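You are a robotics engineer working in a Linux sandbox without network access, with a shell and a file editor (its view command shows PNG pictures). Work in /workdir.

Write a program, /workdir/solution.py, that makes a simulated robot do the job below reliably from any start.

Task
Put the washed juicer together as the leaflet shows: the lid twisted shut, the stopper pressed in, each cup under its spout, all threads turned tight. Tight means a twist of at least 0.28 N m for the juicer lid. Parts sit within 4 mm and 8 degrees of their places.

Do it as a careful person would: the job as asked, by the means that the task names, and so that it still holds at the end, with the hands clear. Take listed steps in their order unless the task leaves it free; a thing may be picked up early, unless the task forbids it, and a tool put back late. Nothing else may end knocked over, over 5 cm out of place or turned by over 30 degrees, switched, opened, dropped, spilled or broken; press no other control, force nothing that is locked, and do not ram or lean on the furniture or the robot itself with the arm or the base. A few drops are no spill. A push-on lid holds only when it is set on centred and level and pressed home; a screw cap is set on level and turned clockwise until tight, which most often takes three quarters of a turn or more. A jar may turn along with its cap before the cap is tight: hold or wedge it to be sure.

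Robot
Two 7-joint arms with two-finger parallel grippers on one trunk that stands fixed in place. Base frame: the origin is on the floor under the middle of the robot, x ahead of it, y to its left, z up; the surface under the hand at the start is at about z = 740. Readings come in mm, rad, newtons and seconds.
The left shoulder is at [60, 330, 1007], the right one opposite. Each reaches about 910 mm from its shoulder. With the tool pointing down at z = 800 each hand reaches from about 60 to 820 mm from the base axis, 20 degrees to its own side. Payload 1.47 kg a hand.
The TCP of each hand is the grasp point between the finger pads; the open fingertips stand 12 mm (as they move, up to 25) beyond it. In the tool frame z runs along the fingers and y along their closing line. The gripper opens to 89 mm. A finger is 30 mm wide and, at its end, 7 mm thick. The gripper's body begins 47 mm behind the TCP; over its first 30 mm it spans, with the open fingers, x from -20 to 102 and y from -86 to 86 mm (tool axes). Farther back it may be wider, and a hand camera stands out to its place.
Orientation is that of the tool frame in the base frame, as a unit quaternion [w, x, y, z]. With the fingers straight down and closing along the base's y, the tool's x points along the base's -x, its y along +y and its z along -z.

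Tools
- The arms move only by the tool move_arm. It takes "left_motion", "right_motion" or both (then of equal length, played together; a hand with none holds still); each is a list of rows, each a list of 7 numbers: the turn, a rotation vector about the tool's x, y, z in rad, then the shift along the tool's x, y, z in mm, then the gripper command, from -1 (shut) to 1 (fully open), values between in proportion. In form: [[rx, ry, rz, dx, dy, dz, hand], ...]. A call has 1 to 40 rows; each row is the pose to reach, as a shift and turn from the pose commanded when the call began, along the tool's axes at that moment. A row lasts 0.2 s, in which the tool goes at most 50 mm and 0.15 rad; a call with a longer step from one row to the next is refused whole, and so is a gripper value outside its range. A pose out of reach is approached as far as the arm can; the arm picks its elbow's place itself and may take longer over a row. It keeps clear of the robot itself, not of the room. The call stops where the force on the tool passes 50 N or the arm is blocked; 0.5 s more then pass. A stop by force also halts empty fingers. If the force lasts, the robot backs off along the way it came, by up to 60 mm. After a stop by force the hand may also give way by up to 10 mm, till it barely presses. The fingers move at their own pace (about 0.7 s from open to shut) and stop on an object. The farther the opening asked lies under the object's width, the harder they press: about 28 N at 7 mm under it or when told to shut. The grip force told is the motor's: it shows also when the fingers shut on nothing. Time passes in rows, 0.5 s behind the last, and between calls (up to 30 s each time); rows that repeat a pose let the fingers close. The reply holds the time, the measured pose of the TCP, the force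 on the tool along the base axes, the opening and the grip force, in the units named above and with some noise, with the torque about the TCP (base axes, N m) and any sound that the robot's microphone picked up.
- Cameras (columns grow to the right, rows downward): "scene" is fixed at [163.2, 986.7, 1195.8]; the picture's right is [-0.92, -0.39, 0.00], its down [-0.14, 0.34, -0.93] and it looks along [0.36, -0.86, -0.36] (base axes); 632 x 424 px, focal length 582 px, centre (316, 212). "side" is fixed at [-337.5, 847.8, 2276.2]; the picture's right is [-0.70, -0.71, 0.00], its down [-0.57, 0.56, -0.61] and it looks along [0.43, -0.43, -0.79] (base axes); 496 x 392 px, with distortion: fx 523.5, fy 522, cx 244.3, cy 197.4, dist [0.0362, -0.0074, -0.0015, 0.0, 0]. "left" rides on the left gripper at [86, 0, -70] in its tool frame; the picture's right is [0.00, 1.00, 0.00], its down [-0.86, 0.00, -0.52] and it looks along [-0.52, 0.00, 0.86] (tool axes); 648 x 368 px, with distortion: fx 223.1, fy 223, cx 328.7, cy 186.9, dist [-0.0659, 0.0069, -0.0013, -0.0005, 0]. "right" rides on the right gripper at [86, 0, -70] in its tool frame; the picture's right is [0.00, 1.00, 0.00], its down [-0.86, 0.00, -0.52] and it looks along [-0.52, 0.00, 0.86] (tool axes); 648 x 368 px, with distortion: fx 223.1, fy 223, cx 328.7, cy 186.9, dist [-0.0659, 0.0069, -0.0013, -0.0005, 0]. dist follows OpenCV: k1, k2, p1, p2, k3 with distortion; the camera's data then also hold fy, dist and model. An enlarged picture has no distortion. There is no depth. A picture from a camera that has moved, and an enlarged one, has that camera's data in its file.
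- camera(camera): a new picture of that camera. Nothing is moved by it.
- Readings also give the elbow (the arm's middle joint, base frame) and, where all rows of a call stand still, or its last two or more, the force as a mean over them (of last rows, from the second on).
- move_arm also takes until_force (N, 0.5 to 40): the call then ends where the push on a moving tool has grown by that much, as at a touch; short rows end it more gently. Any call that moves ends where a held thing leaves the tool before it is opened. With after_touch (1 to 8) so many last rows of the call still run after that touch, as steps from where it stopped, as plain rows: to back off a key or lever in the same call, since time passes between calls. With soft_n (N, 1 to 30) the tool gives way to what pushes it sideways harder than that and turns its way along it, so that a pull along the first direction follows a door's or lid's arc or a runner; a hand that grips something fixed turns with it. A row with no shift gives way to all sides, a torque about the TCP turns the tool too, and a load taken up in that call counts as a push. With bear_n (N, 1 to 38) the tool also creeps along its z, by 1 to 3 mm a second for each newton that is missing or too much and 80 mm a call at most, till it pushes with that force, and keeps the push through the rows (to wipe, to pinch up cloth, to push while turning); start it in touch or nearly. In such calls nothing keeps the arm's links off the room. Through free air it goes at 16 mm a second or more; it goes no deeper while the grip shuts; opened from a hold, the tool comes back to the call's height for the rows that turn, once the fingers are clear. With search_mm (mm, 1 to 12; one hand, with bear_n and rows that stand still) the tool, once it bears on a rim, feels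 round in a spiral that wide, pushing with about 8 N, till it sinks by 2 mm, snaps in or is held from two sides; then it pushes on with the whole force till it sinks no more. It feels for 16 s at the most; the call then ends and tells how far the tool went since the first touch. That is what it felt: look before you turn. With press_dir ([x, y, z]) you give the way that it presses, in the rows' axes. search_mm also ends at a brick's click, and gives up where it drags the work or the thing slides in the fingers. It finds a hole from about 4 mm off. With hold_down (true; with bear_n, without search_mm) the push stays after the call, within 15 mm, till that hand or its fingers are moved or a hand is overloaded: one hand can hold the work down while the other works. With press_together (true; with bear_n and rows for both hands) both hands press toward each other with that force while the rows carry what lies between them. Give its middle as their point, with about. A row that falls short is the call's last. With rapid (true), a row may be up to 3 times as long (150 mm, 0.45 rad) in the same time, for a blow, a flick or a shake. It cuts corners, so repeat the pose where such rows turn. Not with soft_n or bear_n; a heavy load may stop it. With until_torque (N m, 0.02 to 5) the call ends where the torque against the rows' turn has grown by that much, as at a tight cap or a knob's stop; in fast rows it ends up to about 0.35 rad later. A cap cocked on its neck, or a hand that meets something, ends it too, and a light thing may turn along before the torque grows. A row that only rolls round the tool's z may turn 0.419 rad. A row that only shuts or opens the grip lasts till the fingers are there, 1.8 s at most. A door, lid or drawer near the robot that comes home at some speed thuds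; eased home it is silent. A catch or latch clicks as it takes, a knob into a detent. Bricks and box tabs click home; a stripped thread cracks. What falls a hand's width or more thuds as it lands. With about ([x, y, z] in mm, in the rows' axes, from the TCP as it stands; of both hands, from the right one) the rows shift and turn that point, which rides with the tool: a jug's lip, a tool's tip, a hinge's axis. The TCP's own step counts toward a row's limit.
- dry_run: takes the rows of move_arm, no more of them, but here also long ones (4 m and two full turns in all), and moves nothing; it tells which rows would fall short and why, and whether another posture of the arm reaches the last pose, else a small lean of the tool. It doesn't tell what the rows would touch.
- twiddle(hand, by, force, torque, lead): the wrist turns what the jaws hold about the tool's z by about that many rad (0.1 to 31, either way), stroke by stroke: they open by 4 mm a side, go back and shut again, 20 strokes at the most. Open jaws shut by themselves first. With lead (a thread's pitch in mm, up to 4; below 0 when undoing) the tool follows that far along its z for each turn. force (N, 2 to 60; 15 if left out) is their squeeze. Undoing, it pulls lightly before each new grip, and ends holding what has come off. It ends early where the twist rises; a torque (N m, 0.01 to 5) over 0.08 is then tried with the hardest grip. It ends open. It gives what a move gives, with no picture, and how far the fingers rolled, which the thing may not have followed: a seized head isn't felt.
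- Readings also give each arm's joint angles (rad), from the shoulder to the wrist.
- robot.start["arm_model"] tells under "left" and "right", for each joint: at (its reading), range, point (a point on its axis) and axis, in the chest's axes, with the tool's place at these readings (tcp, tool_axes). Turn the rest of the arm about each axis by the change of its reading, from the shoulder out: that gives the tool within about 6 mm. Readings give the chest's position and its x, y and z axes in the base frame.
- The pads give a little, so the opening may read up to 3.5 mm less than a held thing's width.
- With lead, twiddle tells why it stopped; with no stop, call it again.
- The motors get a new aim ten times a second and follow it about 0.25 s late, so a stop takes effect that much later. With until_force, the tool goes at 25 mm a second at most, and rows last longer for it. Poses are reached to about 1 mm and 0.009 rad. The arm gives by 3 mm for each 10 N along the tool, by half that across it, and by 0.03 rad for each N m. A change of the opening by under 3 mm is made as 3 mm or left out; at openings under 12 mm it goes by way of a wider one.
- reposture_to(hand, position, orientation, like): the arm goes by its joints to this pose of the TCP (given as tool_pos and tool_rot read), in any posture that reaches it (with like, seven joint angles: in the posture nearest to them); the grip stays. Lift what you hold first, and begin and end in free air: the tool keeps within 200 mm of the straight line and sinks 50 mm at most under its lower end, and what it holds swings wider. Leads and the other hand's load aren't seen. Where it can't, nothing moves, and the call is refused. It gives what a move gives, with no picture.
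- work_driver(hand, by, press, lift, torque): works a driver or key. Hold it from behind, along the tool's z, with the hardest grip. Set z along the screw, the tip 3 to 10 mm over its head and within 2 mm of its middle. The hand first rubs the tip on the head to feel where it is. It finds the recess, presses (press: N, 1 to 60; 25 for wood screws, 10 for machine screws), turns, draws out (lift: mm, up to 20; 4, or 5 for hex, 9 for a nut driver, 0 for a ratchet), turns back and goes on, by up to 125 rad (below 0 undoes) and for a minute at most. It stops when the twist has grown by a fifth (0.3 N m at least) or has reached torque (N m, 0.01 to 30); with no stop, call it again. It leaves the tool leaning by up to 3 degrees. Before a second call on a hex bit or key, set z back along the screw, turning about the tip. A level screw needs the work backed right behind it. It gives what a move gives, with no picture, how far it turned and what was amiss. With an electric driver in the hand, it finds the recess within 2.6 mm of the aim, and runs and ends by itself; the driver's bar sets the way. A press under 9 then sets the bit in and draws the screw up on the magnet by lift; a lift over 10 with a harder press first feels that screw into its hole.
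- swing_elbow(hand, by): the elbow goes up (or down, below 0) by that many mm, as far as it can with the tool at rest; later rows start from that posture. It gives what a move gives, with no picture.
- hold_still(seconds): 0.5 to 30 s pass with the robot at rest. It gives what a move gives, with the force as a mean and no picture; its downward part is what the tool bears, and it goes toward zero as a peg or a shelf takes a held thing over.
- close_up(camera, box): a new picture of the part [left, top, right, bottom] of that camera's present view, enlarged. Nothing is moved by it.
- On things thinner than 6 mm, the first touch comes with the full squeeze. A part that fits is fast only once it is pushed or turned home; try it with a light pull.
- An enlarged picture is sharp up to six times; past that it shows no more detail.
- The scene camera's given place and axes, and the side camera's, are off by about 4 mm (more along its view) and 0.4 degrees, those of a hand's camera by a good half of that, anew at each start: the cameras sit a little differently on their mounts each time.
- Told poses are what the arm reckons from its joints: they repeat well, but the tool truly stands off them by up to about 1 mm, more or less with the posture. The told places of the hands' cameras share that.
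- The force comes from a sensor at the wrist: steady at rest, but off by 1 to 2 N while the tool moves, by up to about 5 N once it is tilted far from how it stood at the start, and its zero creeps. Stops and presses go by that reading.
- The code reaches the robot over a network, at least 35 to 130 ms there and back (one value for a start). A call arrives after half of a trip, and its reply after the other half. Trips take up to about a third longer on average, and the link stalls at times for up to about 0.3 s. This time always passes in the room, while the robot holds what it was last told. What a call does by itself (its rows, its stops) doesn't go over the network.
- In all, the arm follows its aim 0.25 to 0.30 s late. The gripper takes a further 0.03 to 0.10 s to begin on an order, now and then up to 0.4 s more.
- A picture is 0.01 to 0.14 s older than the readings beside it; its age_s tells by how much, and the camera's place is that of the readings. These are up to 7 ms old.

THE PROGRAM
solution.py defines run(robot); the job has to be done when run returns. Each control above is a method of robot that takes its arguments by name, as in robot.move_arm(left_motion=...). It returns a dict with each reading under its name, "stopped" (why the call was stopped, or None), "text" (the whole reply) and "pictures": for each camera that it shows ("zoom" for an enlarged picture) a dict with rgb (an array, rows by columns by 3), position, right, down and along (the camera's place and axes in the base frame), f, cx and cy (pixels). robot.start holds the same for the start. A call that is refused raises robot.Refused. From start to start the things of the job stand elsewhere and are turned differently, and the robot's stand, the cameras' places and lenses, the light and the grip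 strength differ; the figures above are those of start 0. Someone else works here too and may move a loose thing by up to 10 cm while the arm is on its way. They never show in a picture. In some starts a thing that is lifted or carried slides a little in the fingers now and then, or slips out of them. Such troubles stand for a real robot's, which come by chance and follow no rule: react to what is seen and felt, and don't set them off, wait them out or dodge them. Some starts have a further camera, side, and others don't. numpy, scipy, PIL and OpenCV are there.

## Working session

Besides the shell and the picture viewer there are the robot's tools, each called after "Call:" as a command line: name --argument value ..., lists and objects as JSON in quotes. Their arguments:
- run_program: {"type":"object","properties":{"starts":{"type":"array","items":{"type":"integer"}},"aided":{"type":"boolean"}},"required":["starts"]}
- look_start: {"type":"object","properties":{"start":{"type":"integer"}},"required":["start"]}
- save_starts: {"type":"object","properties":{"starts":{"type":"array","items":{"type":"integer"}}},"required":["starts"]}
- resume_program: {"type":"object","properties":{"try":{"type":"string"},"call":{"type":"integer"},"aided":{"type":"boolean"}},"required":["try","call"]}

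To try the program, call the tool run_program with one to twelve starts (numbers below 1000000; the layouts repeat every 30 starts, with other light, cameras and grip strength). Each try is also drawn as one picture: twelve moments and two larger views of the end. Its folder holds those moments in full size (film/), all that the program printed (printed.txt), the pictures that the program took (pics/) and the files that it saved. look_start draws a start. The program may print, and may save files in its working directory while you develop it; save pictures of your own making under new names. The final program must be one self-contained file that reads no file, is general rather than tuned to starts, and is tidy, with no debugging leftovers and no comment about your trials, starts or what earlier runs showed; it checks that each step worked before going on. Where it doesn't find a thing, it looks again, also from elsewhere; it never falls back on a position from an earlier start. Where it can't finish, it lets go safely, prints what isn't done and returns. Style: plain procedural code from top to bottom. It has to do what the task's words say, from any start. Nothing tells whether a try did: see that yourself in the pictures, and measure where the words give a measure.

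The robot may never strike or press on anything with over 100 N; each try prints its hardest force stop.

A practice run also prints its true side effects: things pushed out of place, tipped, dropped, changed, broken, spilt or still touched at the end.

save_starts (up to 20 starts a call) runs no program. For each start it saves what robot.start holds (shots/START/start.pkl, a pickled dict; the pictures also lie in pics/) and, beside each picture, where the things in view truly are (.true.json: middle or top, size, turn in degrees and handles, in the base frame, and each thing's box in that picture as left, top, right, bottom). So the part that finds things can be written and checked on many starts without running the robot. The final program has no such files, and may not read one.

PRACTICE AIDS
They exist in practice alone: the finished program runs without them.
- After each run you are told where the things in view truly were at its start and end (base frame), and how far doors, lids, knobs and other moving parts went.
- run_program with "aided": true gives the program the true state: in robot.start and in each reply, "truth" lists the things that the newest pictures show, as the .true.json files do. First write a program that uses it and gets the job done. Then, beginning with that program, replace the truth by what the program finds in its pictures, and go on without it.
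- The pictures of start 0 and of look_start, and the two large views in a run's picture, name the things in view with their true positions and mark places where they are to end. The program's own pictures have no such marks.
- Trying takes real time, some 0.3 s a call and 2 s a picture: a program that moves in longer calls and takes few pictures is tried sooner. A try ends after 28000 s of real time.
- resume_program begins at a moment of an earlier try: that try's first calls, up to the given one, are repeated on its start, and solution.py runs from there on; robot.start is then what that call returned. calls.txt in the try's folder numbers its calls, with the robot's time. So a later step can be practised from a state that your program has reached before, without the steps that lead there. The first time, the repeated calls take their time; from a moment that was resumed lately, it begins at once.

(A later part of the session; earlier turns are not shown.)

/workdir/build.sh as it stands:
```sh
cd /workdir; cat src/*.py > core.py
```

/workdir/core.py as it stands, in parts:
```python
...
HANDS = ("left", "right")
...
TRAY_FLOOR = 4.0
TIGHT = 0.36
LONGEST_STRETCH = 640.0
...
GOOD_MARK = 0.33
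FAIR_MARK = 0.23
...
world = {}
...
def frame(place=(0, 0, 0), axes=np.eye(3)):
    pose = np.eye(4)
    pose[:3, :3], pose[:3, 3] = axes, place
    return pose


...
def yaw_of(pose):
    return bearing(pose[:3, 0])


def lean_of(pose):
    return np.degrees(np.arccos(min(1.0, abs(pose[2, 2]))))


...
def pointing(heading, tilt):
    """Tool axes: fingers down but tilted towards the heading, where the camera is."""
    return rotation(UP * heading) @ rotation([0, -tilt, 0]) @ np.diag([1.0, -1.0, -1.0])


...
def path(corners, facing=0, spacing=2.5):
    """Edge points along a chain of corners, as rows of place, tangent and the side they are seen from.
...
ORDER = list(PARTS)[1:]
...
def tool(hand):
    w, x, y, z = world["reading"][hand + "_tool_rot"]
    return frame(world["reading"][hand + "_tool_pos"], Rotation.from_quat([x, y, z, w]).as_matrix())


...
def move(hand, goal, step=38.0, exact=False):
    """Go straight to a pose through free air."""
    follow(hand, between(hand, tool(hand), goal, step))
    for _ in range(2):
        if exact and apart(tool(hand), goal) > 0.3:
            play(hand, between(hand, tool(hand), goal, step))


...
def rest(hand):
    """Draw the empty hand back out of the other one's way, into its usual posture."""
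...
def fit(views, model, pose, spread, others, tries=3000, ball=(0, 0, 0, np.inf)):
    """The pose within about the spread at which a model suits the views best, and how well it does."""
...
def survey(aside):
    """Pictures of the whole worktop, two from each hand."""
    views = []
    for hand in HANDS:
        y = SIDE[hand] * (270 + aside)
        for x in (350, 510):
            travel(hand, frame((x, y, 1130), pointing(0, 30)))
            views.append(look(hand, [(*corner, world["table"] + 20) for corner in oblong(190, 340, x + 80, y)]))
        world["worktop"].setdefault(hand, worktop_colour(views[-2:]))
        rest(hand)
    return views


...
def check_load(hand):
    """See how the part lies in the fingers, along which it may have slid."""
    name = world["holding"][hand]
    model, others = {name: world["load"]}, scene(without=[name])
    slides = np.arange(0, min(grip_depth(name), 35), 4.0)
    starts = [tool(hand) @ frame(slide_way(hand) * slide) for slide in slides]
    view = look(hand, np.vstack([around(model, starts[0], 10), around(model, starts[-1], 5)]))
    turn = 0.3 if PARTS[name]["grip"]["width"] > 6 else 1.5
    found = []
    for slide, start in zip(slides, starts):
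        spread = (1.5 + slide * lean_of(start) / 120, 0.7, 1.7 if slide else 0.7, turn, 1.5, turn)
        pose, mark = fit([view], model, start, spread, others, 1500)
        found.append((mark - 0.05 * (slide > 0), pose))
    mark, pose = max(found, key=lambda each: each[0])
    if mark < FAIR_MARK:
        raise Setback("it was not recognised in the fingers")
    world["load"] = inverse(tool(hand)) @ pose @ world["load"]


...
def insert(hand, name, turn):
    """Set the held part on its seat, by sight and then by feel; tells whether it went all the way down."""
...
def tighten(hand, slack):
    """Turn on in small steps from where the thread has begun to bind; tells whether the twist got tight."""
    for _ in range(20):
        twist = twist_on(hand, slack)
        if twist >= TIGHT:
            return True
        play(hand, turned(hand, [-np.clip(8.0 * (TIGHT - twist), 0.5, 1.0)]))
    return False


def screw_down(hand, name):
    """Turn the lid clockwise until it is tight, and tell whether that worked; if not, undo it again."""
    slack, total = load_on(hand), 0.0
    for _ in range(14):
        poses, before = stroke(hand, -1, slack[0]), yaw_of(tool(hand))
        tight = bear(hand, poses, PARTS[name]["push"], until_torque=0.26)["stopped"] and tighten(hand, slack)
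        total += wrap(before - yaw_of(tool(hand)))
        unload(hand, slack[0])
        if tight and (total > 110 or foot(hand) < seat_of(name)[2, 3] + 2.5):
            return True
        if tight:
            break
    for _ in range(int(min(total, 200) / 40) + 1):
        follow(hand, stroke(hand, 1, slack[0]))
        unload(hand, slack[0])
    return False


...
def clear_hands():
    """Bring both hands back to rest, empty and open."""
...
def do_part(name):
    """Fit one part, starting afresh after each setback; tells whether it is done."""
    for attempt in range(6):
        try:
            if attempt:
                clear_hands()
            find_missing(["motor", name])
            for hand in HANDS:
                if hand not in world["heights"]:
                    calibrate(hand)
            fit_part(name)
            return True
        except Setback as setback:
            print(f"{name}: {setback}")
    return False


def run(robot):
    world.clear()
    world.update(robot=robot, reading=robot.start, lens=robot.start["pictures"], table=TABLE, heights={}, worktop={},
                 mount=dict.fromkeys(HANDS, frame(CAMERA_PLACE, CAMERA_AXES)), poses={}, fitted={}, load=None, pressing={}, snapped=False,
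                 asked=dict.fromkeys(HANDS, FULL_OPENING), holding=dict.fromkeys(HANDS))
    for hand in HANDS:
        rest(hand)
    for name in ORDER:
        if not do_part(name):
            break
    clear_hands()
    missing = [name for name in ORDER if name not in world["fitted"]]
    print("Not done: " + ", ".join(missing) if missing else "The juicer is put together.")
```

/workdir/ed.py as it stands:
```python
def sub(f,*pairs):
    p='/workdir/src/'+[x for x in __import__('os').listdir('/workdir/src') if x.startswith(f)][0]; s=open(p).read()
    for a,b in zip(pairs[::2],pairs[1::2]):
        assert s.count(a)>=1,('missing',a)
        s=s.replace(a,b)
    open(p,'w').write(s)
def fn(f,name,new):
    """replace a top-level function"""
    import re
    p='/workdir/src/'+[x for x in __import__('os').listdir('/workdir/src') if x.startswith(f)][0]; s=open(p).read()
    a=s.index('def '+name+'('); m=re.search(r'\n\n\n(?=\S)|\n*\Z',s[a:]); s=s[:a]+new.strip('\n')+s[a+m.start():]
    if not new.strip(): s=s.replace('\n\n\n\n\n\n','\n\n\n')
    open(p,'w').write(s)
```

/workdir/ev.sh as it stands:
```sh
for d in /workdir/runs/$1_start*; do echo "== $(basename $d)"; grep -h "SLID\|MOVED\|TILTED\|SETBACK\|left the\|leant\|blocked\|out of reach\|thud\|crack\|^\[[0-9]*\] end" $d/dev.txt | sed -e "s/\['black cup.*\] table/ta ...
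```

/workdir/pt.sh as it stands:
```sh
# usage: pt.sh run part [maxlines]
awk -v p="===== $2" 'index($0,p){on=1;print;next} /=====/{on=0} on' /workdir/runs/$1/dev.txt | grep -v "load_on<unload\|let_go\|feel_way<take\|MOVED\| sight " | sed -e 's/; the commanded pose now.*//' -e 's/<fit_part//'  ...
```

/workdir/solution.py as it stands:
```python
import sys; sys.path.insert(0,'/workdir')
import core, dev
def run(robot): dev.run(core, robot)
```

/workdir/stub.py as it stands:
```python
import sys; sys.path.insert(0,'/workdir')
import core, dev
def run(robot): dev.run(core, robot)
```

View /workdir/runs/020_start18/film.png

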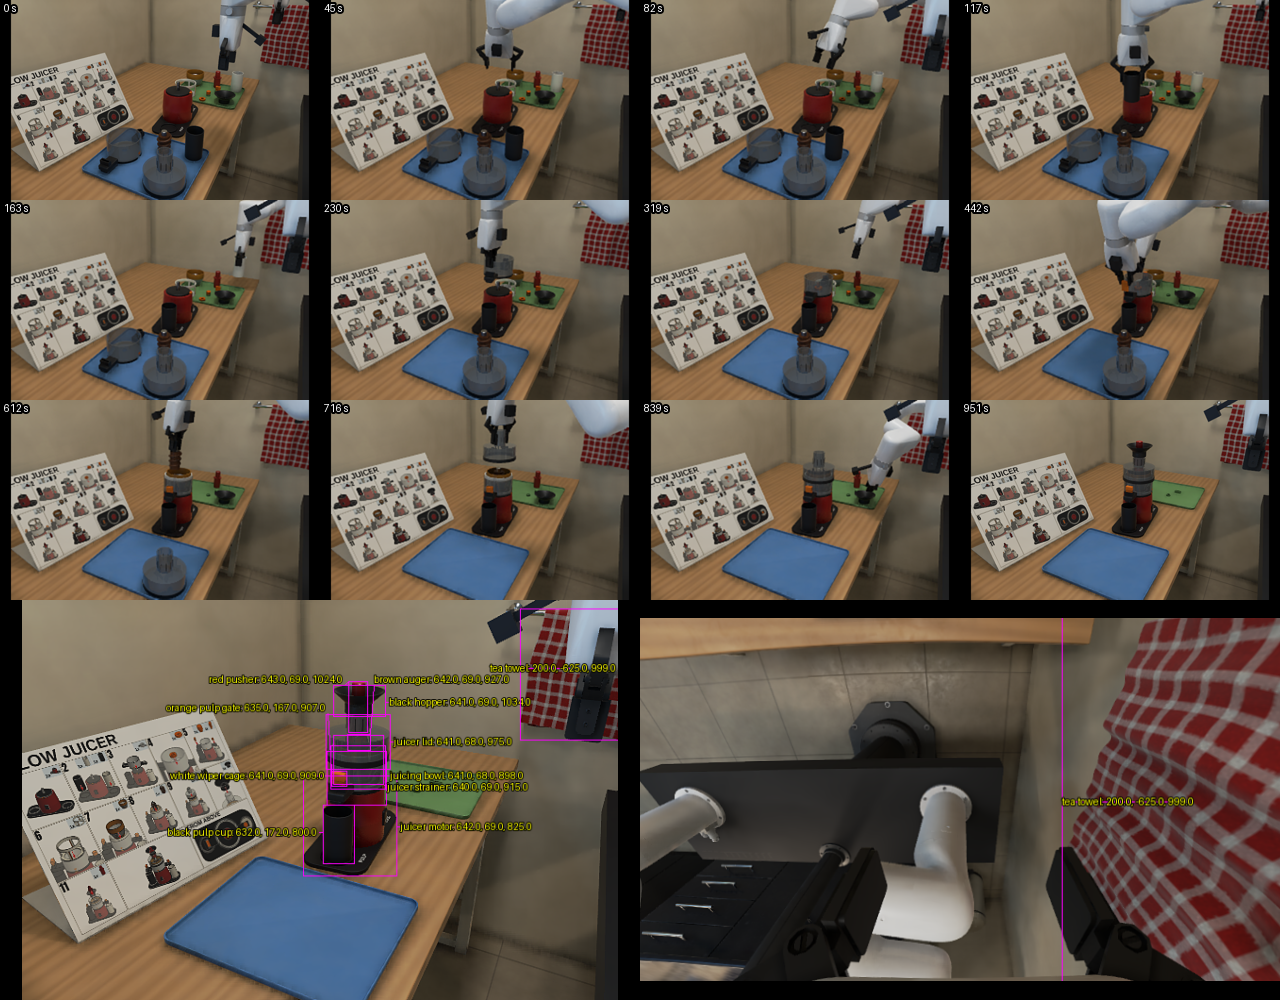

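```bash
cd /workdir; for d in runs/020_start*; do echo -n "$(basename $d): "; grep "screw_down\|tighten" $d/dev.txt | grep -v unload | awk '{for(i=1;i<=NF;i++) if($i=="Tz") printf "%s%s ", ($2 ~ /^bear/ ? "b":""), $(i+1)}'; echo; done; cat runs/020_start18/printed.txt; head -3 runs/020_start18/calls.txt | cut -c1-300; sh pt.sh 020_start20 strainer 30; sh pt.sh 020_start15 hopper 30
```

```text
020_start10: -0.01 b0.07 b0.06 b0.05 b-0.05 -0.07 0.23 0.30 0.29 0.27 0.31 0.32 0.29 0.33 0.32 0.34 0.37 
020_start11: -0.01 b0.05 b0.05 b0.05 b-0.04 -0.08 0.20 0.28 0.30 0.31 0.29 0.33 0.34 0.34 0.35 
020_start12: -0.01 b0.06 b0.05 b0.04 b-0.07 -0.08 0.12 0.22 0.26 0.29 0.29 0.28 0.30 0.32 0.33 0.34 0.35 
020_start13: -0.02 b0.05 b0.07 b0.07 b-0.08 -0.08 0.24 0.26 0.28 0.31 0.30 0.31 0.34 0.32 0.31 0.33 0.36 
020_start14: 0.01 b0.04 b0.06 b0.06 b-0.05 -0.03 0.21 0.28 0.27 0.31 0.31 0.32 0.33 0.33 0.35 0.35 0.36 0.38 
020_start15: 0.02 b0.04 b0.06 b0.06 b-0.01 -0.03 0.25 0.29 0.30 0.29 0.32 0.33 0.32 0.30 0.28 0.34 0.36 0.38 0.38 0.38 0.40 
020_start16: 0.01 b0.06 b0.07 b0.06 b-0.06 -0.06 0.11 0.21 0.30 0.30 0.30 0.31 0.34 0.34 0.34 0.37 0.37 
020_start17: -0.01 b0.06 b0.07 b0.12 b-0.07 -0.09 0.23 0.28 0.28 0.28 0.30 0.31 0.32 0.33 0.34 0.36 
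020_start18: -0.01 b0.07 b0.07 b0.05 b0.00 -0.02 0.26 0.26 0.30 0.30 0.27 0.33 0.34 0.22 0.35 
020_start19: 0.01 b0.08 b0.05 b0.05 b-0.05 -0.07 0.22 0.27 0.30 0.31 0.31 0.31 0.32 0.33 0.35 0.36 0.38 
020_start20: 0.03 b0.07 b0.07 b0.08 b-0.04 -0.03 0.26 0.31 0.30 0.34 0.34 0.35 0.32 0.36 0.39 
020_start21: -0.02 b0.03 b0.05 b0.05 b-0.04 -0.06 0.28 0.26 0.26 0.29 0.30 0.30 0.30 0.35 
lid: it slipped out of the fingers
The juicer is put together.
1 3.5 s reposture_to
2 6.8 s reposture_to
3 8.4 s move_arm
[381] ===== strainer t=544
[381] plan right heading 0 tilt 10 turn 75 cost 2.7
[386] plan right heading 15 tilt 10 turn 60 cost 2.7
[389] #130 take strainer mark 0.66 chg [ 0.1 -0.4 1. 0. 0. 0. ] err [0.5 0.2 2. ] yaw 6.0 lean 0.0
[399] #131 check_load strainer mark 0.68 chg [ 0.2 -1. 0.4 0. -0.4 -0.7] err [ 0.7 -0.1 2.5] yaw 5.4 lean 0.5
[399] #133 check_load strainer mark 0.68 chg [ 0.9 -0.4 -5.1 -0.8 -0.7 0. ] err [ 1.8 -0.9 0.6] yaw 4.6 lean 1.2
[400] #134 find_stack motor mark 0.58 chg [0.7 0.3 0. 0. 0. 0.3] err [ 0.3 -0.8 0.3] yaw 0.1 lean 0.0
[401] #135 find_stack motor mark 0.64 chg [ 0.2 -0.1 0. 0. 0. 0. ] err [ 0.4 -0.9 0.3] yaw 0.2 lean 0.0
[402] SLID strainer tool frame [-14.2 -2.7 5. 8. ] base [ -6.1 -11.9 -7.4] z 989.0 follow<travel<insert
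[404] #137 check_load strainer mark 0.28 chg [-2.9 -0.4 0.2 1.8 -1.7 1.7] err [1.8 8.1 2.3] yaw 10.9 lean 2.6
[406] load_on<insert right foot 947.3 F [ 0.7 0.1 -0.6] Tz 0.00
[407] feel_way<insert right {until_force: 3} foot 888.6 F [ 0.2 0.3 -0.5] Tz 0.02 op 3.6 
[408] SLID strainer tool frame [ 0.1 3.5 -3.4 -1. ] base [ 3.2 -1.3 3.4] z 925.0 feel_way<insert
[408] feel_way<insert right {until_force: 3} foot 882.4 F [-0.3 2.4 -0.7] Tz 0.08 op 3.6 stopped in row 7 (right: touch
[409] SLID strainer tool frame [ 3. 5.1 -5.9 4. ] base [5.1 0.4 6.6] z 920.0 bear<insert
[409] bear<insert right {bear_n: 6, search_mm: 4} foot 870.7 F [-3.1 -2.8 6.3] Tz -0.10 op 4.0 went: [-1.8, 7.0, -5.7]
[422] #139 find_stack motor mark 0.42 chg [-0.9 1. 0. 0. 0. -0.2] err [-0.5 0.1 0.3] yaw -0.0 lean 0.0
[423] #140 find_stack motor mark 0.41 chg [-0.2 -0.3 0. 0. 0. 0. ] err [-0.6 -0.2 0.3] yaw 0.0 lean 0.0
[423] #141 check_seat strainer mark 0.63 chg [-0. 1.5 0.4 -0.4 1.1 -0. ] err [ 0.2 -0.6 0.7] yaw 12.0 lean 1.1
[577] ===== hopper t=806
[577] plan right heading 30 tilt 45 turn 30 cost 12.6
[584] plan right heading 30 tilt 45 turn 30 cost 12.6
[589] #191 take hopper mark 0.62 chg [-0.1 -0.1 -0. 0. 0. 0. ] err [-0.4 -0.7 -0.3] yaw 0.0 lean 0.0
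[601] #192 check_load hopper mark 0.74 chg [-0.1 0.4 -0. 1.1 -0.3 -0.2] err [-0.1 -1.7 -0.9] yaw -0.4 lean 1.2
[601] #194 check_load hopper mark 0.58 chg [-2.5 0.1 -1.3 -0.7 -0.9 -0.6] err [ 3.2 -6.7 -4.2] yaw -0.6 lean 1.2
[601] #196 check_load hopper mark 0.48 chg [-9.1 0.6 -1.5 -2.5 -0.4 0. ] err [ 5.9 -15.5 -7.8] yaw -0.6 lean 2.5
[602] #197 find_stack motor mark 0.47 chg [-0.4 1. 0. 0. 0. -0. ] err [ 0.2 -0.1 0.3] yaw -1.2 lean 0.0
[603] #198 find_stack motor mark 0.51 chg [-0.3 -0.3 0. 0. 0. 0. ] err [-0.1 -0.4 0.3] yaw -1.2 lean 0.0
[607] #200 check_load hopper mark 0.73 chg [-0.5 0.5 -2. -0.2 -0.3 -0.1] err [ 2.1 -2.8 -1.2] yaw -0.1 lean 0.4
[607] #202 check_load hopper mark 0.51 chg [-3. 0.4 -1.4 -2.5 -0.1 0.1] err [ 7.2 -8.2 -5.1] yaw -0.1 lean 2.3
[611] load_on<insert right foot 1034.2 F [ 1.1 1.3 -0.5] Tz -0.17
[612] feel_way<insert right {until_force: 3} foot 1026.6 F [ 1.7 0.7 -0.9] Tz -0.21 op 4.4 stopped in row 8 (right: touch
[613] bear<insert right {bear_n: 8, search_mm: 4} foot 1013.1 F [-0.5 -1.4 8. ] Tz -0.31 op 4.4 went: [-0.2, 0.2, -0.7]
[630] #204 find_stack motor mark 0.41 chg [0.7 0.8 0. 0. 0. 1. ] err [0.6 0.4 0.3] yaw -0.2 lean 0.0
[631] #205 find_stack motor mark 0.46 chg [ 0. 0.4 0. 0. 0. -0. ] err [0.6 0.9 0.3] yaw -0.2 lean 0.0
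[631] #206 check_seat hopper mark 0.68 chg [-0.5 0.6 -0.9 -0.4 -0.5 0. ] err [ 0.6 0.2 -0.6] yaw 0.8 lean 0.7
```

```bash
cd /workdir; sh ev.sh 019 170 | grep -v "stopper tool\|end table\|MOVED" ; sh pt.sh 019_start8 strainer 12; sed -n '400,412p' runs/019_start8/calls.txt; sed -n '466,473p' runs/020_start18/calls.txt
```

```text
== 019_start1
[458] SETBACK auger it was not recognised in the fingers
== 019_start2
== 019_start28
== 019_start3
[342] SETBACK cage the cage is not where it was
== 019_start4
== 019_start5
[348] SETBACK cage the cage is not where it was
[491] SETBACK strainer it would not go in
[572] SETBACK auger it was not recognised in the fingers
[812] move<insert<fit_part right {} foot 1038.4 F [ 0.9  1.4 -0.7] Tz -0.07 op 26.0 right hand out of reach, approached as far as the arm can: row 1 (row 1: the arm is st
[821] SETBACK pusher the juicer was not recognised
[827] SETBACK pusher there is no room to grip it
[829] SETBACK pusher there is no room to grip it
[831] SETBACK pusher there is no room to grip it
[833] SETBACK pusher there is no room to grip it
[835] SETBACK pusher there is no room to grip it
== 019_start6
[74] follow<travel<insert left {} foot 821.9 F [ 0.1 -0.3  0.2] Tz 0.00 op 49.5 stopped in row 2 (left hand): the held thing left the tool
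[74] SETBACK black cup it slipped out of the fingers
[424] SETBACK strainer the strainer is not where it was
[525] SETBACK strainer it would not go in
[600] SETBACK auger it was not recognised in the fingers
[628] SETBACK auger it was not recognised in the fingers
[663] SETBACK auger it was not recognised in the fingers
[699] SETBACK auger it was not recognised in the fingers
[736] SETBACK auger it was not recognised in the fingers
== 019_start7
[405] SETBACK strainer the strainer is not where it was
== 019_start8
[175] SETBACK seal the seal is not where it was
[409] TILTED {'name': 'juicer strainer', 'centre': [603.0, -261.0, 786.0], 'size': [96.0, 96.0, 76.0], 'yaw': -101.0, 'tilt': 69, 'foot_top_z': [722.0, 850.0]}
[409] follow<travel<insert right {} foot 903.7 F [-0.7  1.1 -1.3] Tz 0.01 op 0.0 stopped in row 4 (right hand): the held thing left the tool
[409] SETBACK strainer it slipped out of the fingers
== 019_start9
[393] ===== strainer t=533
[393] plan right heading 15 tilt 0 turn 60 cost 0.5
[398] plan right heading 15 tilt 0 turn 60 cost 0.5
[402] #86 take strainer mark 0.63 chg [ 0.1 -0.6 0.3 0. 0. 0. ] err [ 0. -0.5 -0.6] yaw 0.0 lean 0.0
[409] TILTED {name: juicer strainer, centre: [603.0, -261.0, 786.0], size: [96.0, 96.0, 76.0], yaw: -101.0, tilt: 69, foot_top_z: [722.0, 850.0]}
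[409] follow<travel<insert right {} foot 903.7 F [-0.7 1.1 -1.3] Tz 0.01 op 0.0 stopped in row 4 (right: the held thing left the tool; the commanded pose is now the measu
[409] SETBACK strainer it slipped out of the fingers
[650] end [black cup, white cup, bowl, seal, stopper, gate, cage] table 740.1668109796636 elbow {left: (446.0, 619), right: (440.0, 580)}
400 544.5 s move_arm
401 545.3 s move_arm
402 545.4 s close_up
403 546.6 s move_arm
404 547.4 s move_arm
405 548.2 s move_arm
406 550.0 s move_arm
407 551.0 s move_arm
408 552.1 s move_arm
409 555.2 s move_arm
410 556.6 s move_arm
411 558.4 s move_arm
412 560.0 s move_arm
466 648.3 s move_arm
467 649.2 s move_arm
468 653.2 s move_arm
469 654.3 s move_arm
470 655.4 s move_arm
471 659.8 s move_arm
472 661.5 s move_arm
473 662.7 s move_arm
```

```bash
cd /workdir; cat > e2.py <<'EOF'
from ed import *
sub('a','TIGHT = 0.36','TIGHT = 0.39')
sub('g','for _ in range(20):\n        twist','for _ in range(30):\n        twist','until_torque=0.26','until_torque=0.3')
sub('f','''    mark, pose = max(found, key=lambda each: each[0])
    if mark < FAIR_MARK:
''','''    if max(mark for mark, _ in found) < GOOD_MARK + 0.08:
        pose, mark = fit([view], model, starts[1], (7, 1.5, 4, 2 * turn, 6, 2 * turn), others, 15000)
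        found.append((mark - 0.05, pose))
    mark, pose = max(found, key=lambda each: each[0])
    if mark < FAIR_MARK:
''')
sub('g','''            if attempt:
                clear_hands()
            find_missing''','''            if attempt or not world["poses"]:
                clear_hands()
            find_missing''',
'''    for hand in HANDS:
        rest(hand)
    for name in ORDER:
        if not do_part(name):
            break
    clear_hands()
''','''    for name in ORDER:
        if not do_part(name):
            break
    for _ in range(2):
        try:
            clear_hands()
            break
        except Setback as setback:
            print(f"clearing the hands: {setback}")
''')
EOF
python e2.py; sh build.sh; python -c "import core"; cp core.py solution.py
```

```text
(no output)
```

Call:
run_program --starts '[52,53]'

```text
start 52: the program ran to its end; ended at 1016 s after 710 calls; force stops 0; side effects: none; picture: runs/021_start52/film.png
truly, at the start (base frame, mm): juicer motor middle [492.0, 162.0, 825.0], turned -86.0 degrees; black pulp cup middle [338.0, 383.0, 794.0], turned -90.0 degrees; white juice cup middle [336.0, -250.0, 794.0], turned -90.0 degrees; juicing bowl middle [550.0, 475.0, 777.0], turned -90.0 degrees; orange shaft seal middle [456.0, -55.0, 748.0], turned -90.0 degrees; white wiper cage middle [558.0, -82.0, 776.0], turned -90.0 degrees; juicer strainer middle [561.0, -230.0, 782.0], turned -90.0 degrees; brown auger middle [436.0, 405.0, 784.0], turned -90.0 degrees; black hopper middle [355.0, -80.0, 765.0], turned -90.0 degrees; red pusher middle [440.0, -250.0, 790.0], turned -90.0 degrees; orange pulp gate middle [413.0, -177.0, 762.0], turned -90.0 degrees; juicer lid middle [368.0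, 538.0, 798.0], turned -90.0 degrees; orange juice stopper middle [446.0, -120.0, 757.0], turned -90.0 degrees; green tray middle [458.0, -155.0, 748.0], turned -90.0 degrees
truly, at the end (base frame, mm): juicer motor middle [492.0, 162.0, 825.0], turned -86.0 degrees; black pulp cup middle [485.0, 266.0, 800.0], turned -56.0 degrees; white juice cup middle [501.0, 57.0, 800.0], turned 64.0 degrees; juicing bowl middle [493.0, 161.0, 898.0], turned -85.0 degrees; orange shaft seal middle [493.0, 161.0, 881.0], turned -41.0 degrees; white wiper cage middle [494.0, 160.0, 909.0], turned -87.0 degrees; juicer strainer middle [493.0, 161.0, 915.0], turned -85.0 degrees; brown auger middle [493.0, 162.0, 927.0], turned -85.0 degrees; black hopper middle [494.0, 161.0, 1034.0], turned -52.0 degrees; red pusher middle [493.0, 162.0, 1024.0], turned -116.0 degrees; orange pulp gate middle [485.0, 260.0, 907.0], turned -87.0 degrees; juicer lid middle [493.0, 161.0, 975.0], turned 43.0 degrees; orange juice stopper middle [502.0, 64.0, 905.0], turned -85.0 degrees; tea towel middle [47.0, -525.0, 999.0], its own corners [[266.0, -519.0, 848.0], [-150.0, -513.0, 823.0], [-181.0, -537.0, 859.0], [244.0, -541.0, 834.0]], 6% lying open; blue tray middle [458.0, 475.0, 746.0], turned -90.0 degrees
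bowl: the right arm did not get where it was sent
bowl: the right arm did not get where it was sent
bowl: the right arm did not get where it was sent
bowl: the right arm did not get where it was sent
bowl: the right arm did not get where it was sent
The juicer is put together.

start 53: the program ran to its end; ended at 943 s after 675 calls; force stops 0; side effects: none; picture: runs/021_start53/film.png
truly, at the start (base frame, mm): juicer motor middle [592.0, 52.0, 825.0], turned -89.0 degrees; black pulp cup middle [441.0, 283.0, 794.0], turned -91.0 degrees; white juice cup middle [436.0, -350.0, 794.0], turned -90.0 degrees; juicing bowl middle [655.0, 370.0, 777.0], turned -91.0 degrees; orange shaft seal middle [556.0, -155.0, 748.0], turned -90.0 degrees; white wiper cage middle [658.0, -182.0, 776.0], turned -90.0 degrees; juicer strainer middle [661.0, -330.0, 782.0], turned -90.0 degrees; brown auger middle [540.0, 302.0, 784.0], turned -91.0 degrees; black hopper middle [455.0, -180.0, 765.0], turned -90.0 degrees; red pusher middle [540.0, -350.0, 790.0], turned -90.0 degrees; orange pulp gate middle [513.0, -277.0, 762.0], turned -90.0 degrees; juicer lid middle [475.0, 437.0, 798.0], turned -91.0 degrees; orange juice stopper middle [546.0, -220.0, 757.0], turned -90.0 degrees; green tray middle [558.0, -255.0, 748.0], turned -90.0 degrees
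truly, at the end (base frame, mm): juicer motor middle [593.0, 52.0, 825.0], turned -89.0 degrees; black pulp cup middle [591.0, 157.0, 800.0], turned -150.0 degrees; white juice cup middle [596.0, -51.0, 800.0], turned -29.0 degrees; juicing bowl middle [592.0, 51.0, 898.0], turned -89.0 degrees; orange shaft seal middle [592.0, 51.0, 881.0], turned -64.0 degrees; white wiper cage middle [592.0, 53.0, 909.0], turned -88.0 degrees; juicer strainer middle [592.0, 54.0, 915.0], turned -14.0 degrees; brown auger middle [593.0, 52.0, 927.0], turned -89.0 degrees; black hopper middle [592.0, 51.0, 1034.0], turned -86.0 degrees; red pusher middle [591.0, 50.0, 1024.0], turned -72.0 degrees; orange pulp gate middle [591.0, 151.0, 907.0], turned -89.0 degrees; juicer lid middle [592.0, 51.0, 975.0], turned 54.0 degrees; orange juice stopper middle [595.0, -47.0, 905.0], turned -72.0 degrees; tea towel middle [150.0, -625.0, 999.0], its own corners [[366.0, -619.0, 847.0], [-53.0, -613.0, 833.0], [-62.0, -632.0, 852.0], [345.0, -641.0, 835.0]], 6% lying open
The juicer is put together.
```

```bash
cd /workdir; sed -n '125,175p' runs/021_start52/calls.txt | tr '\n' ';'; cp stub.py solution.py
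```

```text
125 183.9 s move_arm;126 185.6 s move_arm;127 185.7 s close_up;128 186.8 s move_arm;129 187.7 s move_arm;130 188.5 s move_arm;131 192.0 s move_arm;132 193.8 s move_arm;133 194.9 s move_arm;134 196.2 s move_arm;135 197.6 s swing_elbow;136 199.2 s move_arm;137 200.9 s move_arm;138 202.7 s move_arm;139 204.4 s move_arm;140 205.2 s move_arm;141 205.3 s close_up;142 206.2 s close_up;143 206.5 s close_up;144 207.6 s move_arm;145 208.5 s move_arm;146 213.8 s move_arm;147 213.9 s close_up;148 216.0 s move_arm;149 217.0 s move_arm;150 217.9 s move_arm;151 219.0 s hold_still;152 221.4 s move_arm;153 222.6 s hold_still;154 223.7 s move_arm;155 226.5 s move_arm;156 227.4 s move_arm;157 229.1 s move_arm;158 230.0 s move_arm;159 230.2 s close_up;160 230.5 s close_up;161 232.3 s move_arm;162 234.0 s move_arm;163 235.0 s swing_elbow;164 236.6 s move_arm;165 238.8 s move_arm;166 239.8 s move_arm;167 240.7 s move_arm;168 241.7 s move_arm;169 242.6 s move_arm;170 243.6 s move_arm;171 244.5 s move_arm;172 245.5 s move_arm;173 246.4 s move_arm;174 247.6 s move_arm;175 249.3 s move_arm;
```

View /workdir/runs/021_start52/film.png

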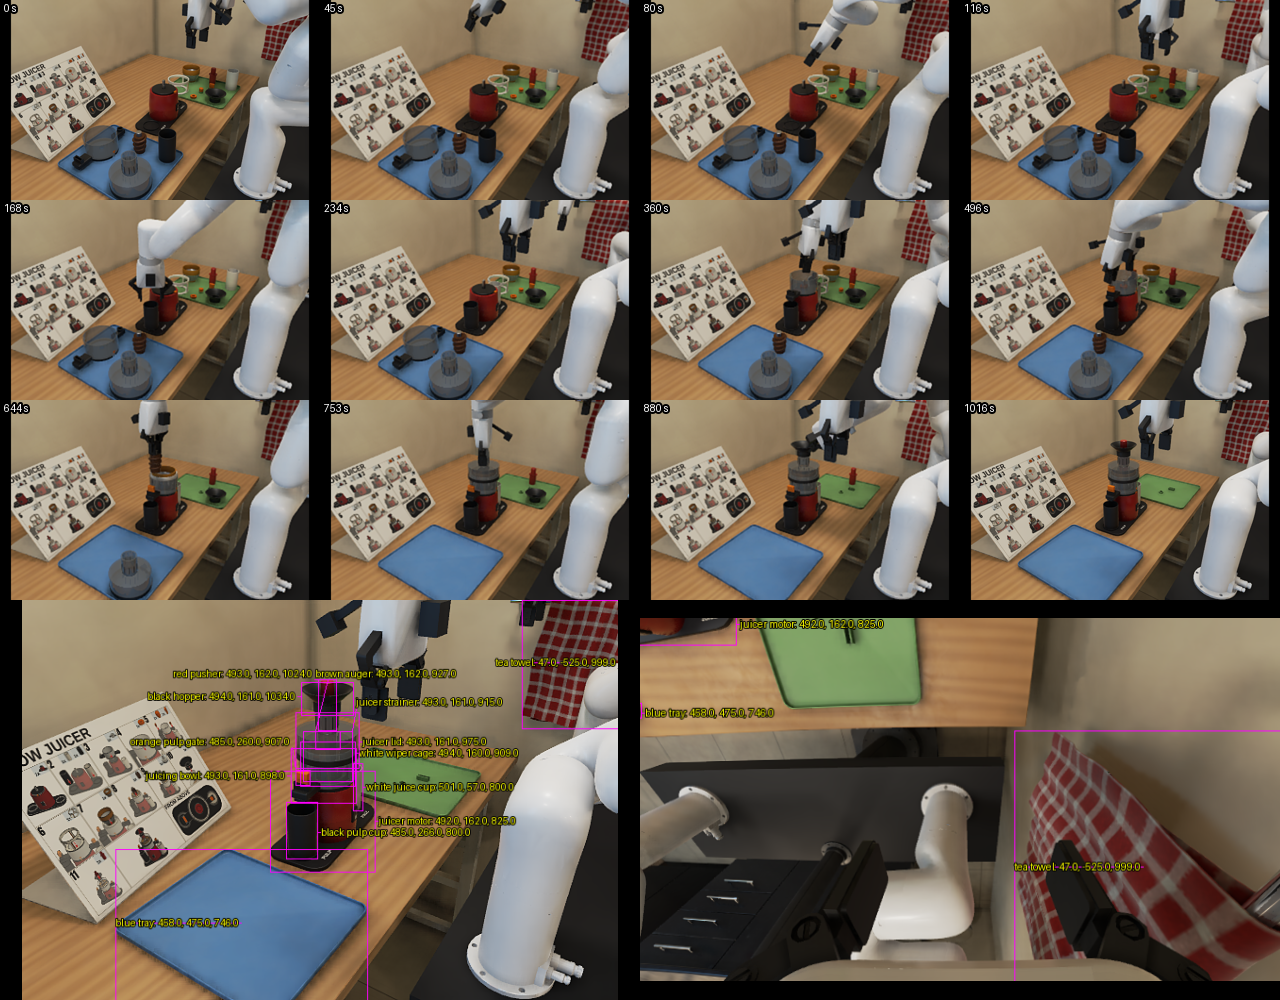

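```bash
cd /workdir; cat > solution.py <<'EOF'
import sys; sys.path.insert(0,'/workdir')
import core as C, numpy as np
np.set_printoptions(precision=2,suppress=True,linewidth=200)
def run(robot):
    W=C.world; W.clear()
    r=robot.hold_still(seconds=0.5)
    W.update(robot=robot,reading=r,table=740,poses={},fitted={},pressing={},snapped=False,holding=dict.fromkeys(C.HANDS),asked={h:r[h+'_opening'] for h in C.HANDS})
    c0=C.call
    def show(control,r): print(control,np.array(r['right_tool_pos']),'yaw %.0f lean %.0f'%(C.yaw_of(C.tool('right')),C.lean_of(C.tool('right'))),np.array(r['right_joint angles']),np.array(r['right_elbow']),r['stopped'],[l[:300] for l in r['text'].split('\n') if any(w in l for w in('reach','leant','block','stopped'))])
    def call(control,**k):
        r=c0(control,**k); show(control,r); return r
    C.call=call; show('start',r)
    try: C.rest('right')
    except C.Setback as e: print(e)
EOF
```

```text
(no output)
```

Call:
resume_program --try "runs/021_start52" --call 160

```text
start 52: the program ran to its end; ended at 238 s after 5 calls; force stops 0; side effects: tea towel is still touched; picture: runs/022_start52/film.png
truly, at the start (base frame, mm): juicer motor middle [492.0, 162.0, 825.0], turned -86.0 degrees; black pulp cup middle [338.0, 383.0, 794.0], turned -90.0 degrees; white juice cup middle [336.0, -250.0, 794.0], turned -90.0 degrees; juicing bowl middle [550.0, 475.0, 777.0], turned -90.0 degrees; orange shaft seal middle [456.0, -55.0, 748.0], turned -90.0 degrees; white wiper cage middle [558.0, -82.0, 776.0], turned -90.0 degrees; juicer strainer middle [561.0, -230.0, 782.0], turned -90.0 degrees; brown auger middle [436.0, 405.0, 784.0], turned -90.0 degrees; black hopper middle [355.0, -80.0,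 765.0], turned -90.0 degrees; red pusher middle [440.0, -250.0, 790.0], turned -90.0 degrees; orange pulp gate middle [413.0, -177.0, 762.0], turned -90.0 degrees; juicer lid middle [368.0, 538.0, 798.0], turned -90.0 degrees; orange juice stopper middle [446.0, -120.0, 757.0], turned -90.0 degrees; green tray middle [458.0, -155.0, 748.0], turned -90.0 degrees
truly, at the end (base frame, mm): juicer motor middle [492.0, 162.0, 825.0], turned -86.0 degrees; black pulp cup middle [484.0, 266.0, 800.0], turned -56.0 degrees; white juice cup middle [501.0, 57.0, 800.0], turned 64.0 degrees; juicing bowl middle [550.0, 475.0, 777.0], turned -90.0 degrees; orange shaft seal middle [456.0, -55.0, 748.0], turned -90.0 degrees; white wiper cage middle [558.0, -82.0, 776.0], turned -90.0 degrees; juicer strainer middle [561.0, -230.0, 782.0], turned -90.0 degrees; brown auger middle [436.0, 405.0, 784.0], turned -90.0 degrees; black hopper middle [355.0, -80.0, 765.0], turned -90.0 degrees; red pusher middle [440.0, -250.0, 790.0], turned -90.0 degrees; orange pulp gate middle [413.0, -177.0, 762.0], turned -90.0 degrees; juicer lid middle [368.0, 538.0, 798.0], turned -90.0 degrees; orange juice stopper middle [446.0, -120.0, 757.0], turned -90.0 degrees; tea towel middle [49.0, -525.0, 999.0], its own corners [[266.0, -519.0, 847.0], [-150.0, -512.0, 830.0], [-168.0, -532.0, 853.0], [245.0, -541.0, 835.0]], 6% lying open; blue tray middle [458.0, 475.0, 746.0], turned -90.0 degrees
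start [493.7  53.8 921.7] yaw 42 lean 10 [ 0.81  0.28 -0.1   1.86  0.04  0.82 -0.03] [ 155.  -237.1 1274. ] None []
move_arm [408.7 -99.8 996.1] yaw 27 lean 6 [ 0.74 -0.28 -0.14  2.27 -0.06  1.04  0.16] [  42.9 -356.1 1302.9] None []
move_arm [ 327.2 -251.7 1071.1] yaw 12 lean 3 [ 0.61 -0.76 -0.21  2.37 -0.16  1.47  0.26] [ -66.7 -433.1 1255. ] None []
swing_elbow [ 327.6 -251.9 1071.6] yaw 12 lean 3 [ 0.61 -0.75 -0.21  2.36 -0.16  1.47  0.26] [ -66.2 -432.1 1255.9] None ['right hand out of reach, approached as far as the arm can: row 1']
move_arm [ 278.8 -338.2 1112.8] yaw 4 lean 1 [ 0.5  -0.93 -0.27  2.3  -0.22  1.73  0.24] [-113.  -439.  1223.9] stopped in row 4 (right hand): the arm was blocked (forearm on something outside); the commanded pose is now the measured one ['the right forearm leant on something, up to 74 N', 'stopped in row 4 (right hand): the arm was blocked (forearm on something outside); the commanded pose is now the measured one']
the right arm did not get where it was sent
```

```bash
cd /workdir; cat kin.py | head -50; cat > solution.py <<'EOF'
import sys; sys.path.insert(0,'/workdir')
import core as C, numpy as np
from scipy.spatial.transform import Rotation
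np.set_printoptions(precision=2,suppress=True,linewidth=200)
def run(robot):
    W=C.world; W.clear()
    r=robot.hold_still(seconds=0.5)
    W.update(robot=robot,reading=r,table=740,poses={},fitted={},pressing={},snapped=False,holding=dict.fromkeys(C.HANDS),asked={h:r[h+'_opening'] for h in C.HANDS})
    c0=C.call
    def show(control,r): print(control,'t%.1f'%r['time'],np.array(r['right_tool_pos']),'yaw %.0f lean %.0f'%(C.yaw_of(C.tool('right')),C.lean_of(C.tool('right'))),np.array(r['right_joint angles']),np.array(r['right_elbow']),r['stopped'],[l[:300] for l in r['text'].split('\n') if any(w in l for w in('reach','leant','block','stopped'))])
    def call(control,**k):
        r=c0(control,**k); show(control,r); return r
    C.call=call; show('start',r)
    def rep(q1):
        T=C.tool('right'); x,y,z,w=Rotation.from_matrix(T[:3,:3]).as_quat(); q=np.array(W['reading']['right_joint angles']); d=q1-q[0]; q[0]=q1; q[2]-=d
        try: call('reposture_to',hand='right',position=T[:3,3].tolist(),orientation=[w,x,y,z],like=q.tolist())
        except C.Setback as e: print(e)
    def go(p,h,t): C.move('right',C.frame(p,C.pointing(h,t)))
    go((408,-100,996),27,6); rep(0.0)
    go((327,-252,1071),12,3); rep(0.0)
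    go((260,-375,1130),0,0)
    go((350,-270,1130),0,30); rep(0.0); rep(-0.3)
    go((355,-80,1000),30,45); rep(0.0)
    go((355,-80,1100),30,45); rep(0.0)
    go((492,100,1100),30,45)
    go((370,-350,1090),0,0)
EOF
```

```text
import numpy as np, pickle
from scipy.spatial.transform import Rotation as Rot
def rot(v): return Rot.from_rotvec(v).as_matrix()
def rodr(a,t):
    K=np.array([[0,-a[2],a[1]],[a[2],0,-a[0]],[-a[1],a[0],0]])
    return np.eye(3)+np.sin(t)*K+(1-np.cos(t))*K@K
def fk(m,q):
    R=np.eye(3); t=np.array([0,0,1007.]); pts=[];axs=[]
    for i in range(7):
        a=np.array(m['axis'][i]); a=a/np.linalg.norm(a); p=np.array(m['point'][i])
        pts.append(R@p+t); axs.append(R@a)
        Q=rodr(a,q[i]-m['at'][i]); t=t+R@(p-Q@p); R=R@Q
    return R@np.array(m['tcp'])+t, R@np.array(m['tool_axes']).T, np.array(pts), np.array(axs)
def ik(m,p,R,q0,qref=None,it=200):
    q=np.array(q0,float); lo,hi=np.array(m['range']).T
    for k in range(it):
        x,X,pts,axs=fk(m,q)
        e=np.r_[(p-x)/300,Rot.from_matrix(R@X.T).as_rotvec()]
        J=np.vstack([np.cross(axs,x-pts).T/300,axs.T])
        Ji=J.T@np.linalg.inv(J@J.T+1e-3*np.eye(6))
        d=Ji@e
        if qref is not None and k<it-30: d+=(np.eye(7)-Ji@J)@(qref-q)*0.2
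        d*=min(1,0.3/np.abs(d).max())
        q=np.clip(q+d,lo+0.03,hi-0.03)
        if np.abs(d).max()<1e-5: break
    x,X,pts,axs=fk(m,q)
    return q,np.linalg.norm(p-x),np.linalg.norm(Rot.from_matrix(R@X.T).as_rotvec())
def ori(yaw,tilt):
    R0=np.array([[1,0,0],[0,-1,0],[0,0,-1.]])
    return Rot.from_euler('z',yaw,degrees=True).as_matrix()@Rot.from_euler('y',-tilt,degrees=True).as_matrix()@R0
if __name__=='__main__':
    np.set_printoptions(precision=2,suppress=True,linewidth=150)
    st=pickle.load(open('shots/0/start.pkl','rb'))
    for h in('left','right'):
        m=st['arm_model'][h]
        x,X,pts,axs=fk(m,np.zeros(7)); print(h,x,'\n',X,'\n',pts,'\n',axs)
    sh={'left':np.array([60,330.]),'right':np.array([60,-330.])}
    for h,mo in [('right',(641,169)),('right',(646,104)),('right',(657,61)),('right',(599,127)),('right',(549,118)),('right',(506,110)),('right',(546,-30)),('left',(656,5)),('left',(546,-33)),('left',(641,169)),('left',(506,110))]:
        m=st['arm_model'][h]; d=np.array(mo)-sh[h]; yaw=np.degrees(np.arctan2(d[1],d[0]))
        out=[]
        for z in (900,950,1000,1050,1100,1150,1200):
            for tilt in range(0,91,2):
                R=ori(yaw,tilt); p=np.r_[mo,z]
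                w=p-R[:,2]*247-R[:,0]*76
                if np.linalg.norm(w-np.r_[sh[h],1007])<644: break
            out.append(tilt)
        print(h,mo,round(np.linalg.norm(d)),round(yaw),out)
```

Call:
resume_program --try "runs/021_start52" --call 160

```text
start 52: the program ran to its end; ended at 254 s after 15 calls; force stops 0; side effects: none; picture: runs/023_start52/film.png
truly, at the start (base frame, mm): juicer motor middle [492.0, 162.0, 825.0], turned -86.0 degrees; black pulp cup middle [338.0, 383.0, 794.0], turned -90.0 degrees; white juice cup middle [336.0, -250.0, 794.0], turned -90.0 degrees; juicing bowl middle [550.0, 475.0, 777.0], turned -90.0 degrees; orange shaft seal middle [456.0, -55.0, 748.0], turned -90.0 degrees; white wiper cage middle [558.0, -82.0, 776.0], turned -90.0 degrees; juicer strainer middle [561.0, -230.0, 782.0], turned -90.0 degrees; brown auger middle [436.0, 405.0, 784.0], turned -90.0 degrees; black hopper middle [355.0, -80.0, 765.0], turned -90.0 degrees; red pusher middle [440.0, -250.0, 790.0], turned -90.0 degrees; orange pulp gate middle [413.0, -177.0, 762.0], turned -90.0 degrees; juicer lid middle [368.0, 538.0, 798.0], turned -90.0 degrees; orange juice stopper middle [446.0, -120.0, 757.0], turned -90.0 degrees; green tray middle [458.0, -155.0, 748.0], turned -90.0 degrees
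truly, at the end (base frame, mm): juicer motor middle [492.0, 162.0, 825.0], turned -86.0 degrees; black pulp cup middle [484.0, 266.0, 800.0], turned -56.0 degrees; white juice cup middle [501.0, 57.0, 800.0], turned 64.0 degrees; juicing bowl middle [550.0, 475.0, 777.0], turned -90.0 degrees; orange shaft seal middle [456.0, -55.0, 748.0], turned -90.0 degrees; white wiper cage middle [558.0, -82.0, 776.0], turned -90.0 degrees; juicer strainer middle [561.0, -230.0, 782.0], turned -90.0 degrees; brown auger middle [436.0, 405.0, 784.0], turned -90.0 degrees; black hopper middle [355.0, -80.0, 765.0], turned -90.0 degrees; red pusher middle [440.0, -250.0, 790.0], turned -90.0 degrees; orange pulp gate middle [413.0, -177.0, 762.0], turned -90.0 degrees; juicer lid middle [368.0, 538.0, 798.0], turned -90.0 degrees; orange juice stopper middle [446.0, -120.0, 757.0], turned -90.0 degrees; tea towel middle [50.0, -525.0, 999.0], its own corners [[266.0, -518.0, 847.0], [-153.0, -514.0, 833.0], [-161.0, -533.0, 852.0], [245.0, -541.0, 835.0]], 6% lying open; green tray middle [458.0, -155.0, 748.0], turned -90.0 degrees; blue tray middle [458.0, 475.0, 746.0], turned -90.0 degrees
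start t231.6 [493.6  53.7 921.7] yaw 42 lean 10 [ 0.81  0.28 -0.1   1.86  0.04  0.82 -0.03] [ 155.1 -236.9 1274.1] None []
move_arm t233.5 [ 407.4 -100.8  995.8] yaw 27 lean 6 [ 0.74 -0.28 -0.14  2.27 -0.06  1.05  0.16] [  43.  -355.8 1303. ] None []
reposture_to t235.1 [ 407.6 -100.2  995.9] yaw 27 lean 6 [ 0.12 -0.3   0.42  2.26  0.14  1.06  0.  ] [  17. -313. 1301.] None []
move_arm t236.8 [ 326.6 -252.5 1071. ] yaw 12 lean 3 [ 0.04 -0.75  0.16  2.38  0.12  1.46 -0.06] [-103.  -329.  1255.9] None []
reposture_to t237.7 [ 327.1 -252.5 1071.3] yaw 12 lean 3 [ 0.02 -0.75  0.17  2.37  0.13  1.46 -0.07] [-103.  -323.9 1255.9] None []
move_arm t239.2 [ 259.6 -375.2 1129.5] yaw -0 lean 1 [-0.11 -0.88 -0.06  2.26 -0.04  1.77 -0.15] [-133.1 -312.9 1232.9] None []
move_arm t240.7 [ 350.  -269.3 1128.8] yaw 0 lean 30 [-0.07 -1.06  0.21  2.52  0.14  1.16  0.06] [-169.  -303.  1194.8] None []
reposture_to t241.6 [ 350.  -269.3 1128.9] yaw 0 lean 30 [-0.02 -1.06  0.18  2.52  0.11  1.15  0.09] [-169.  -314.8 1196. ] None []
reposture_to t242.7 [ 350.5 -268.6 1128.7] yaw 0 lean 30 [-0.21 -1.09  0.28  2.51  0.27  1.18 -0.05] [-168.  -266.  1187.1] None []
move_arm t245.0 [ 354.5  -80.7 1000.3] yaw 30 lean 45 [ 0.28 -0.86  0.62  2.9   0.74  0.29 -0.26] [-135.  -353.2 1231. ] None []
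reposture_to t246.0 [ 354.6  -80.9 1000.3] yaw 30 lean 45 [ 0.23 -0.88  0.67  2.88  0.82  0.32 -0.32] [-140.9 -345.  1226. ] None []
move_arm t247.3 [ 354.6  -80.  1100. ] yaw 30 lean 45 [ 0.11 -1.02  0.55  2.67  0.65  0.67 -0.27] [-167.2 -328.1 1198.8] None []
reposture_to t248.2 [ 354.7  -79.5 1100.1] yaw 30 lean 45 [ 0.07 -1.04  0.58  2.66  0.71  0.69 -0.31] [-172.1 -316.2 1194. ] None []
move_arm t250.3 [ 492.7   99.8 1099.7] yaw 30 lean 45 [-0.75 -0.43  1.45  2.02  0.47  0.43 -0.02] [  10.  -211.8 1275.9] None []
move_arm t253.6 [ 368.9 -350.5 1089.8] yaw -0 lean 0 [-0.57 -0.61  0.35  2.2   0.2   1.53 -0.29] [ -37.8 -246.3 1275.1] None []
```

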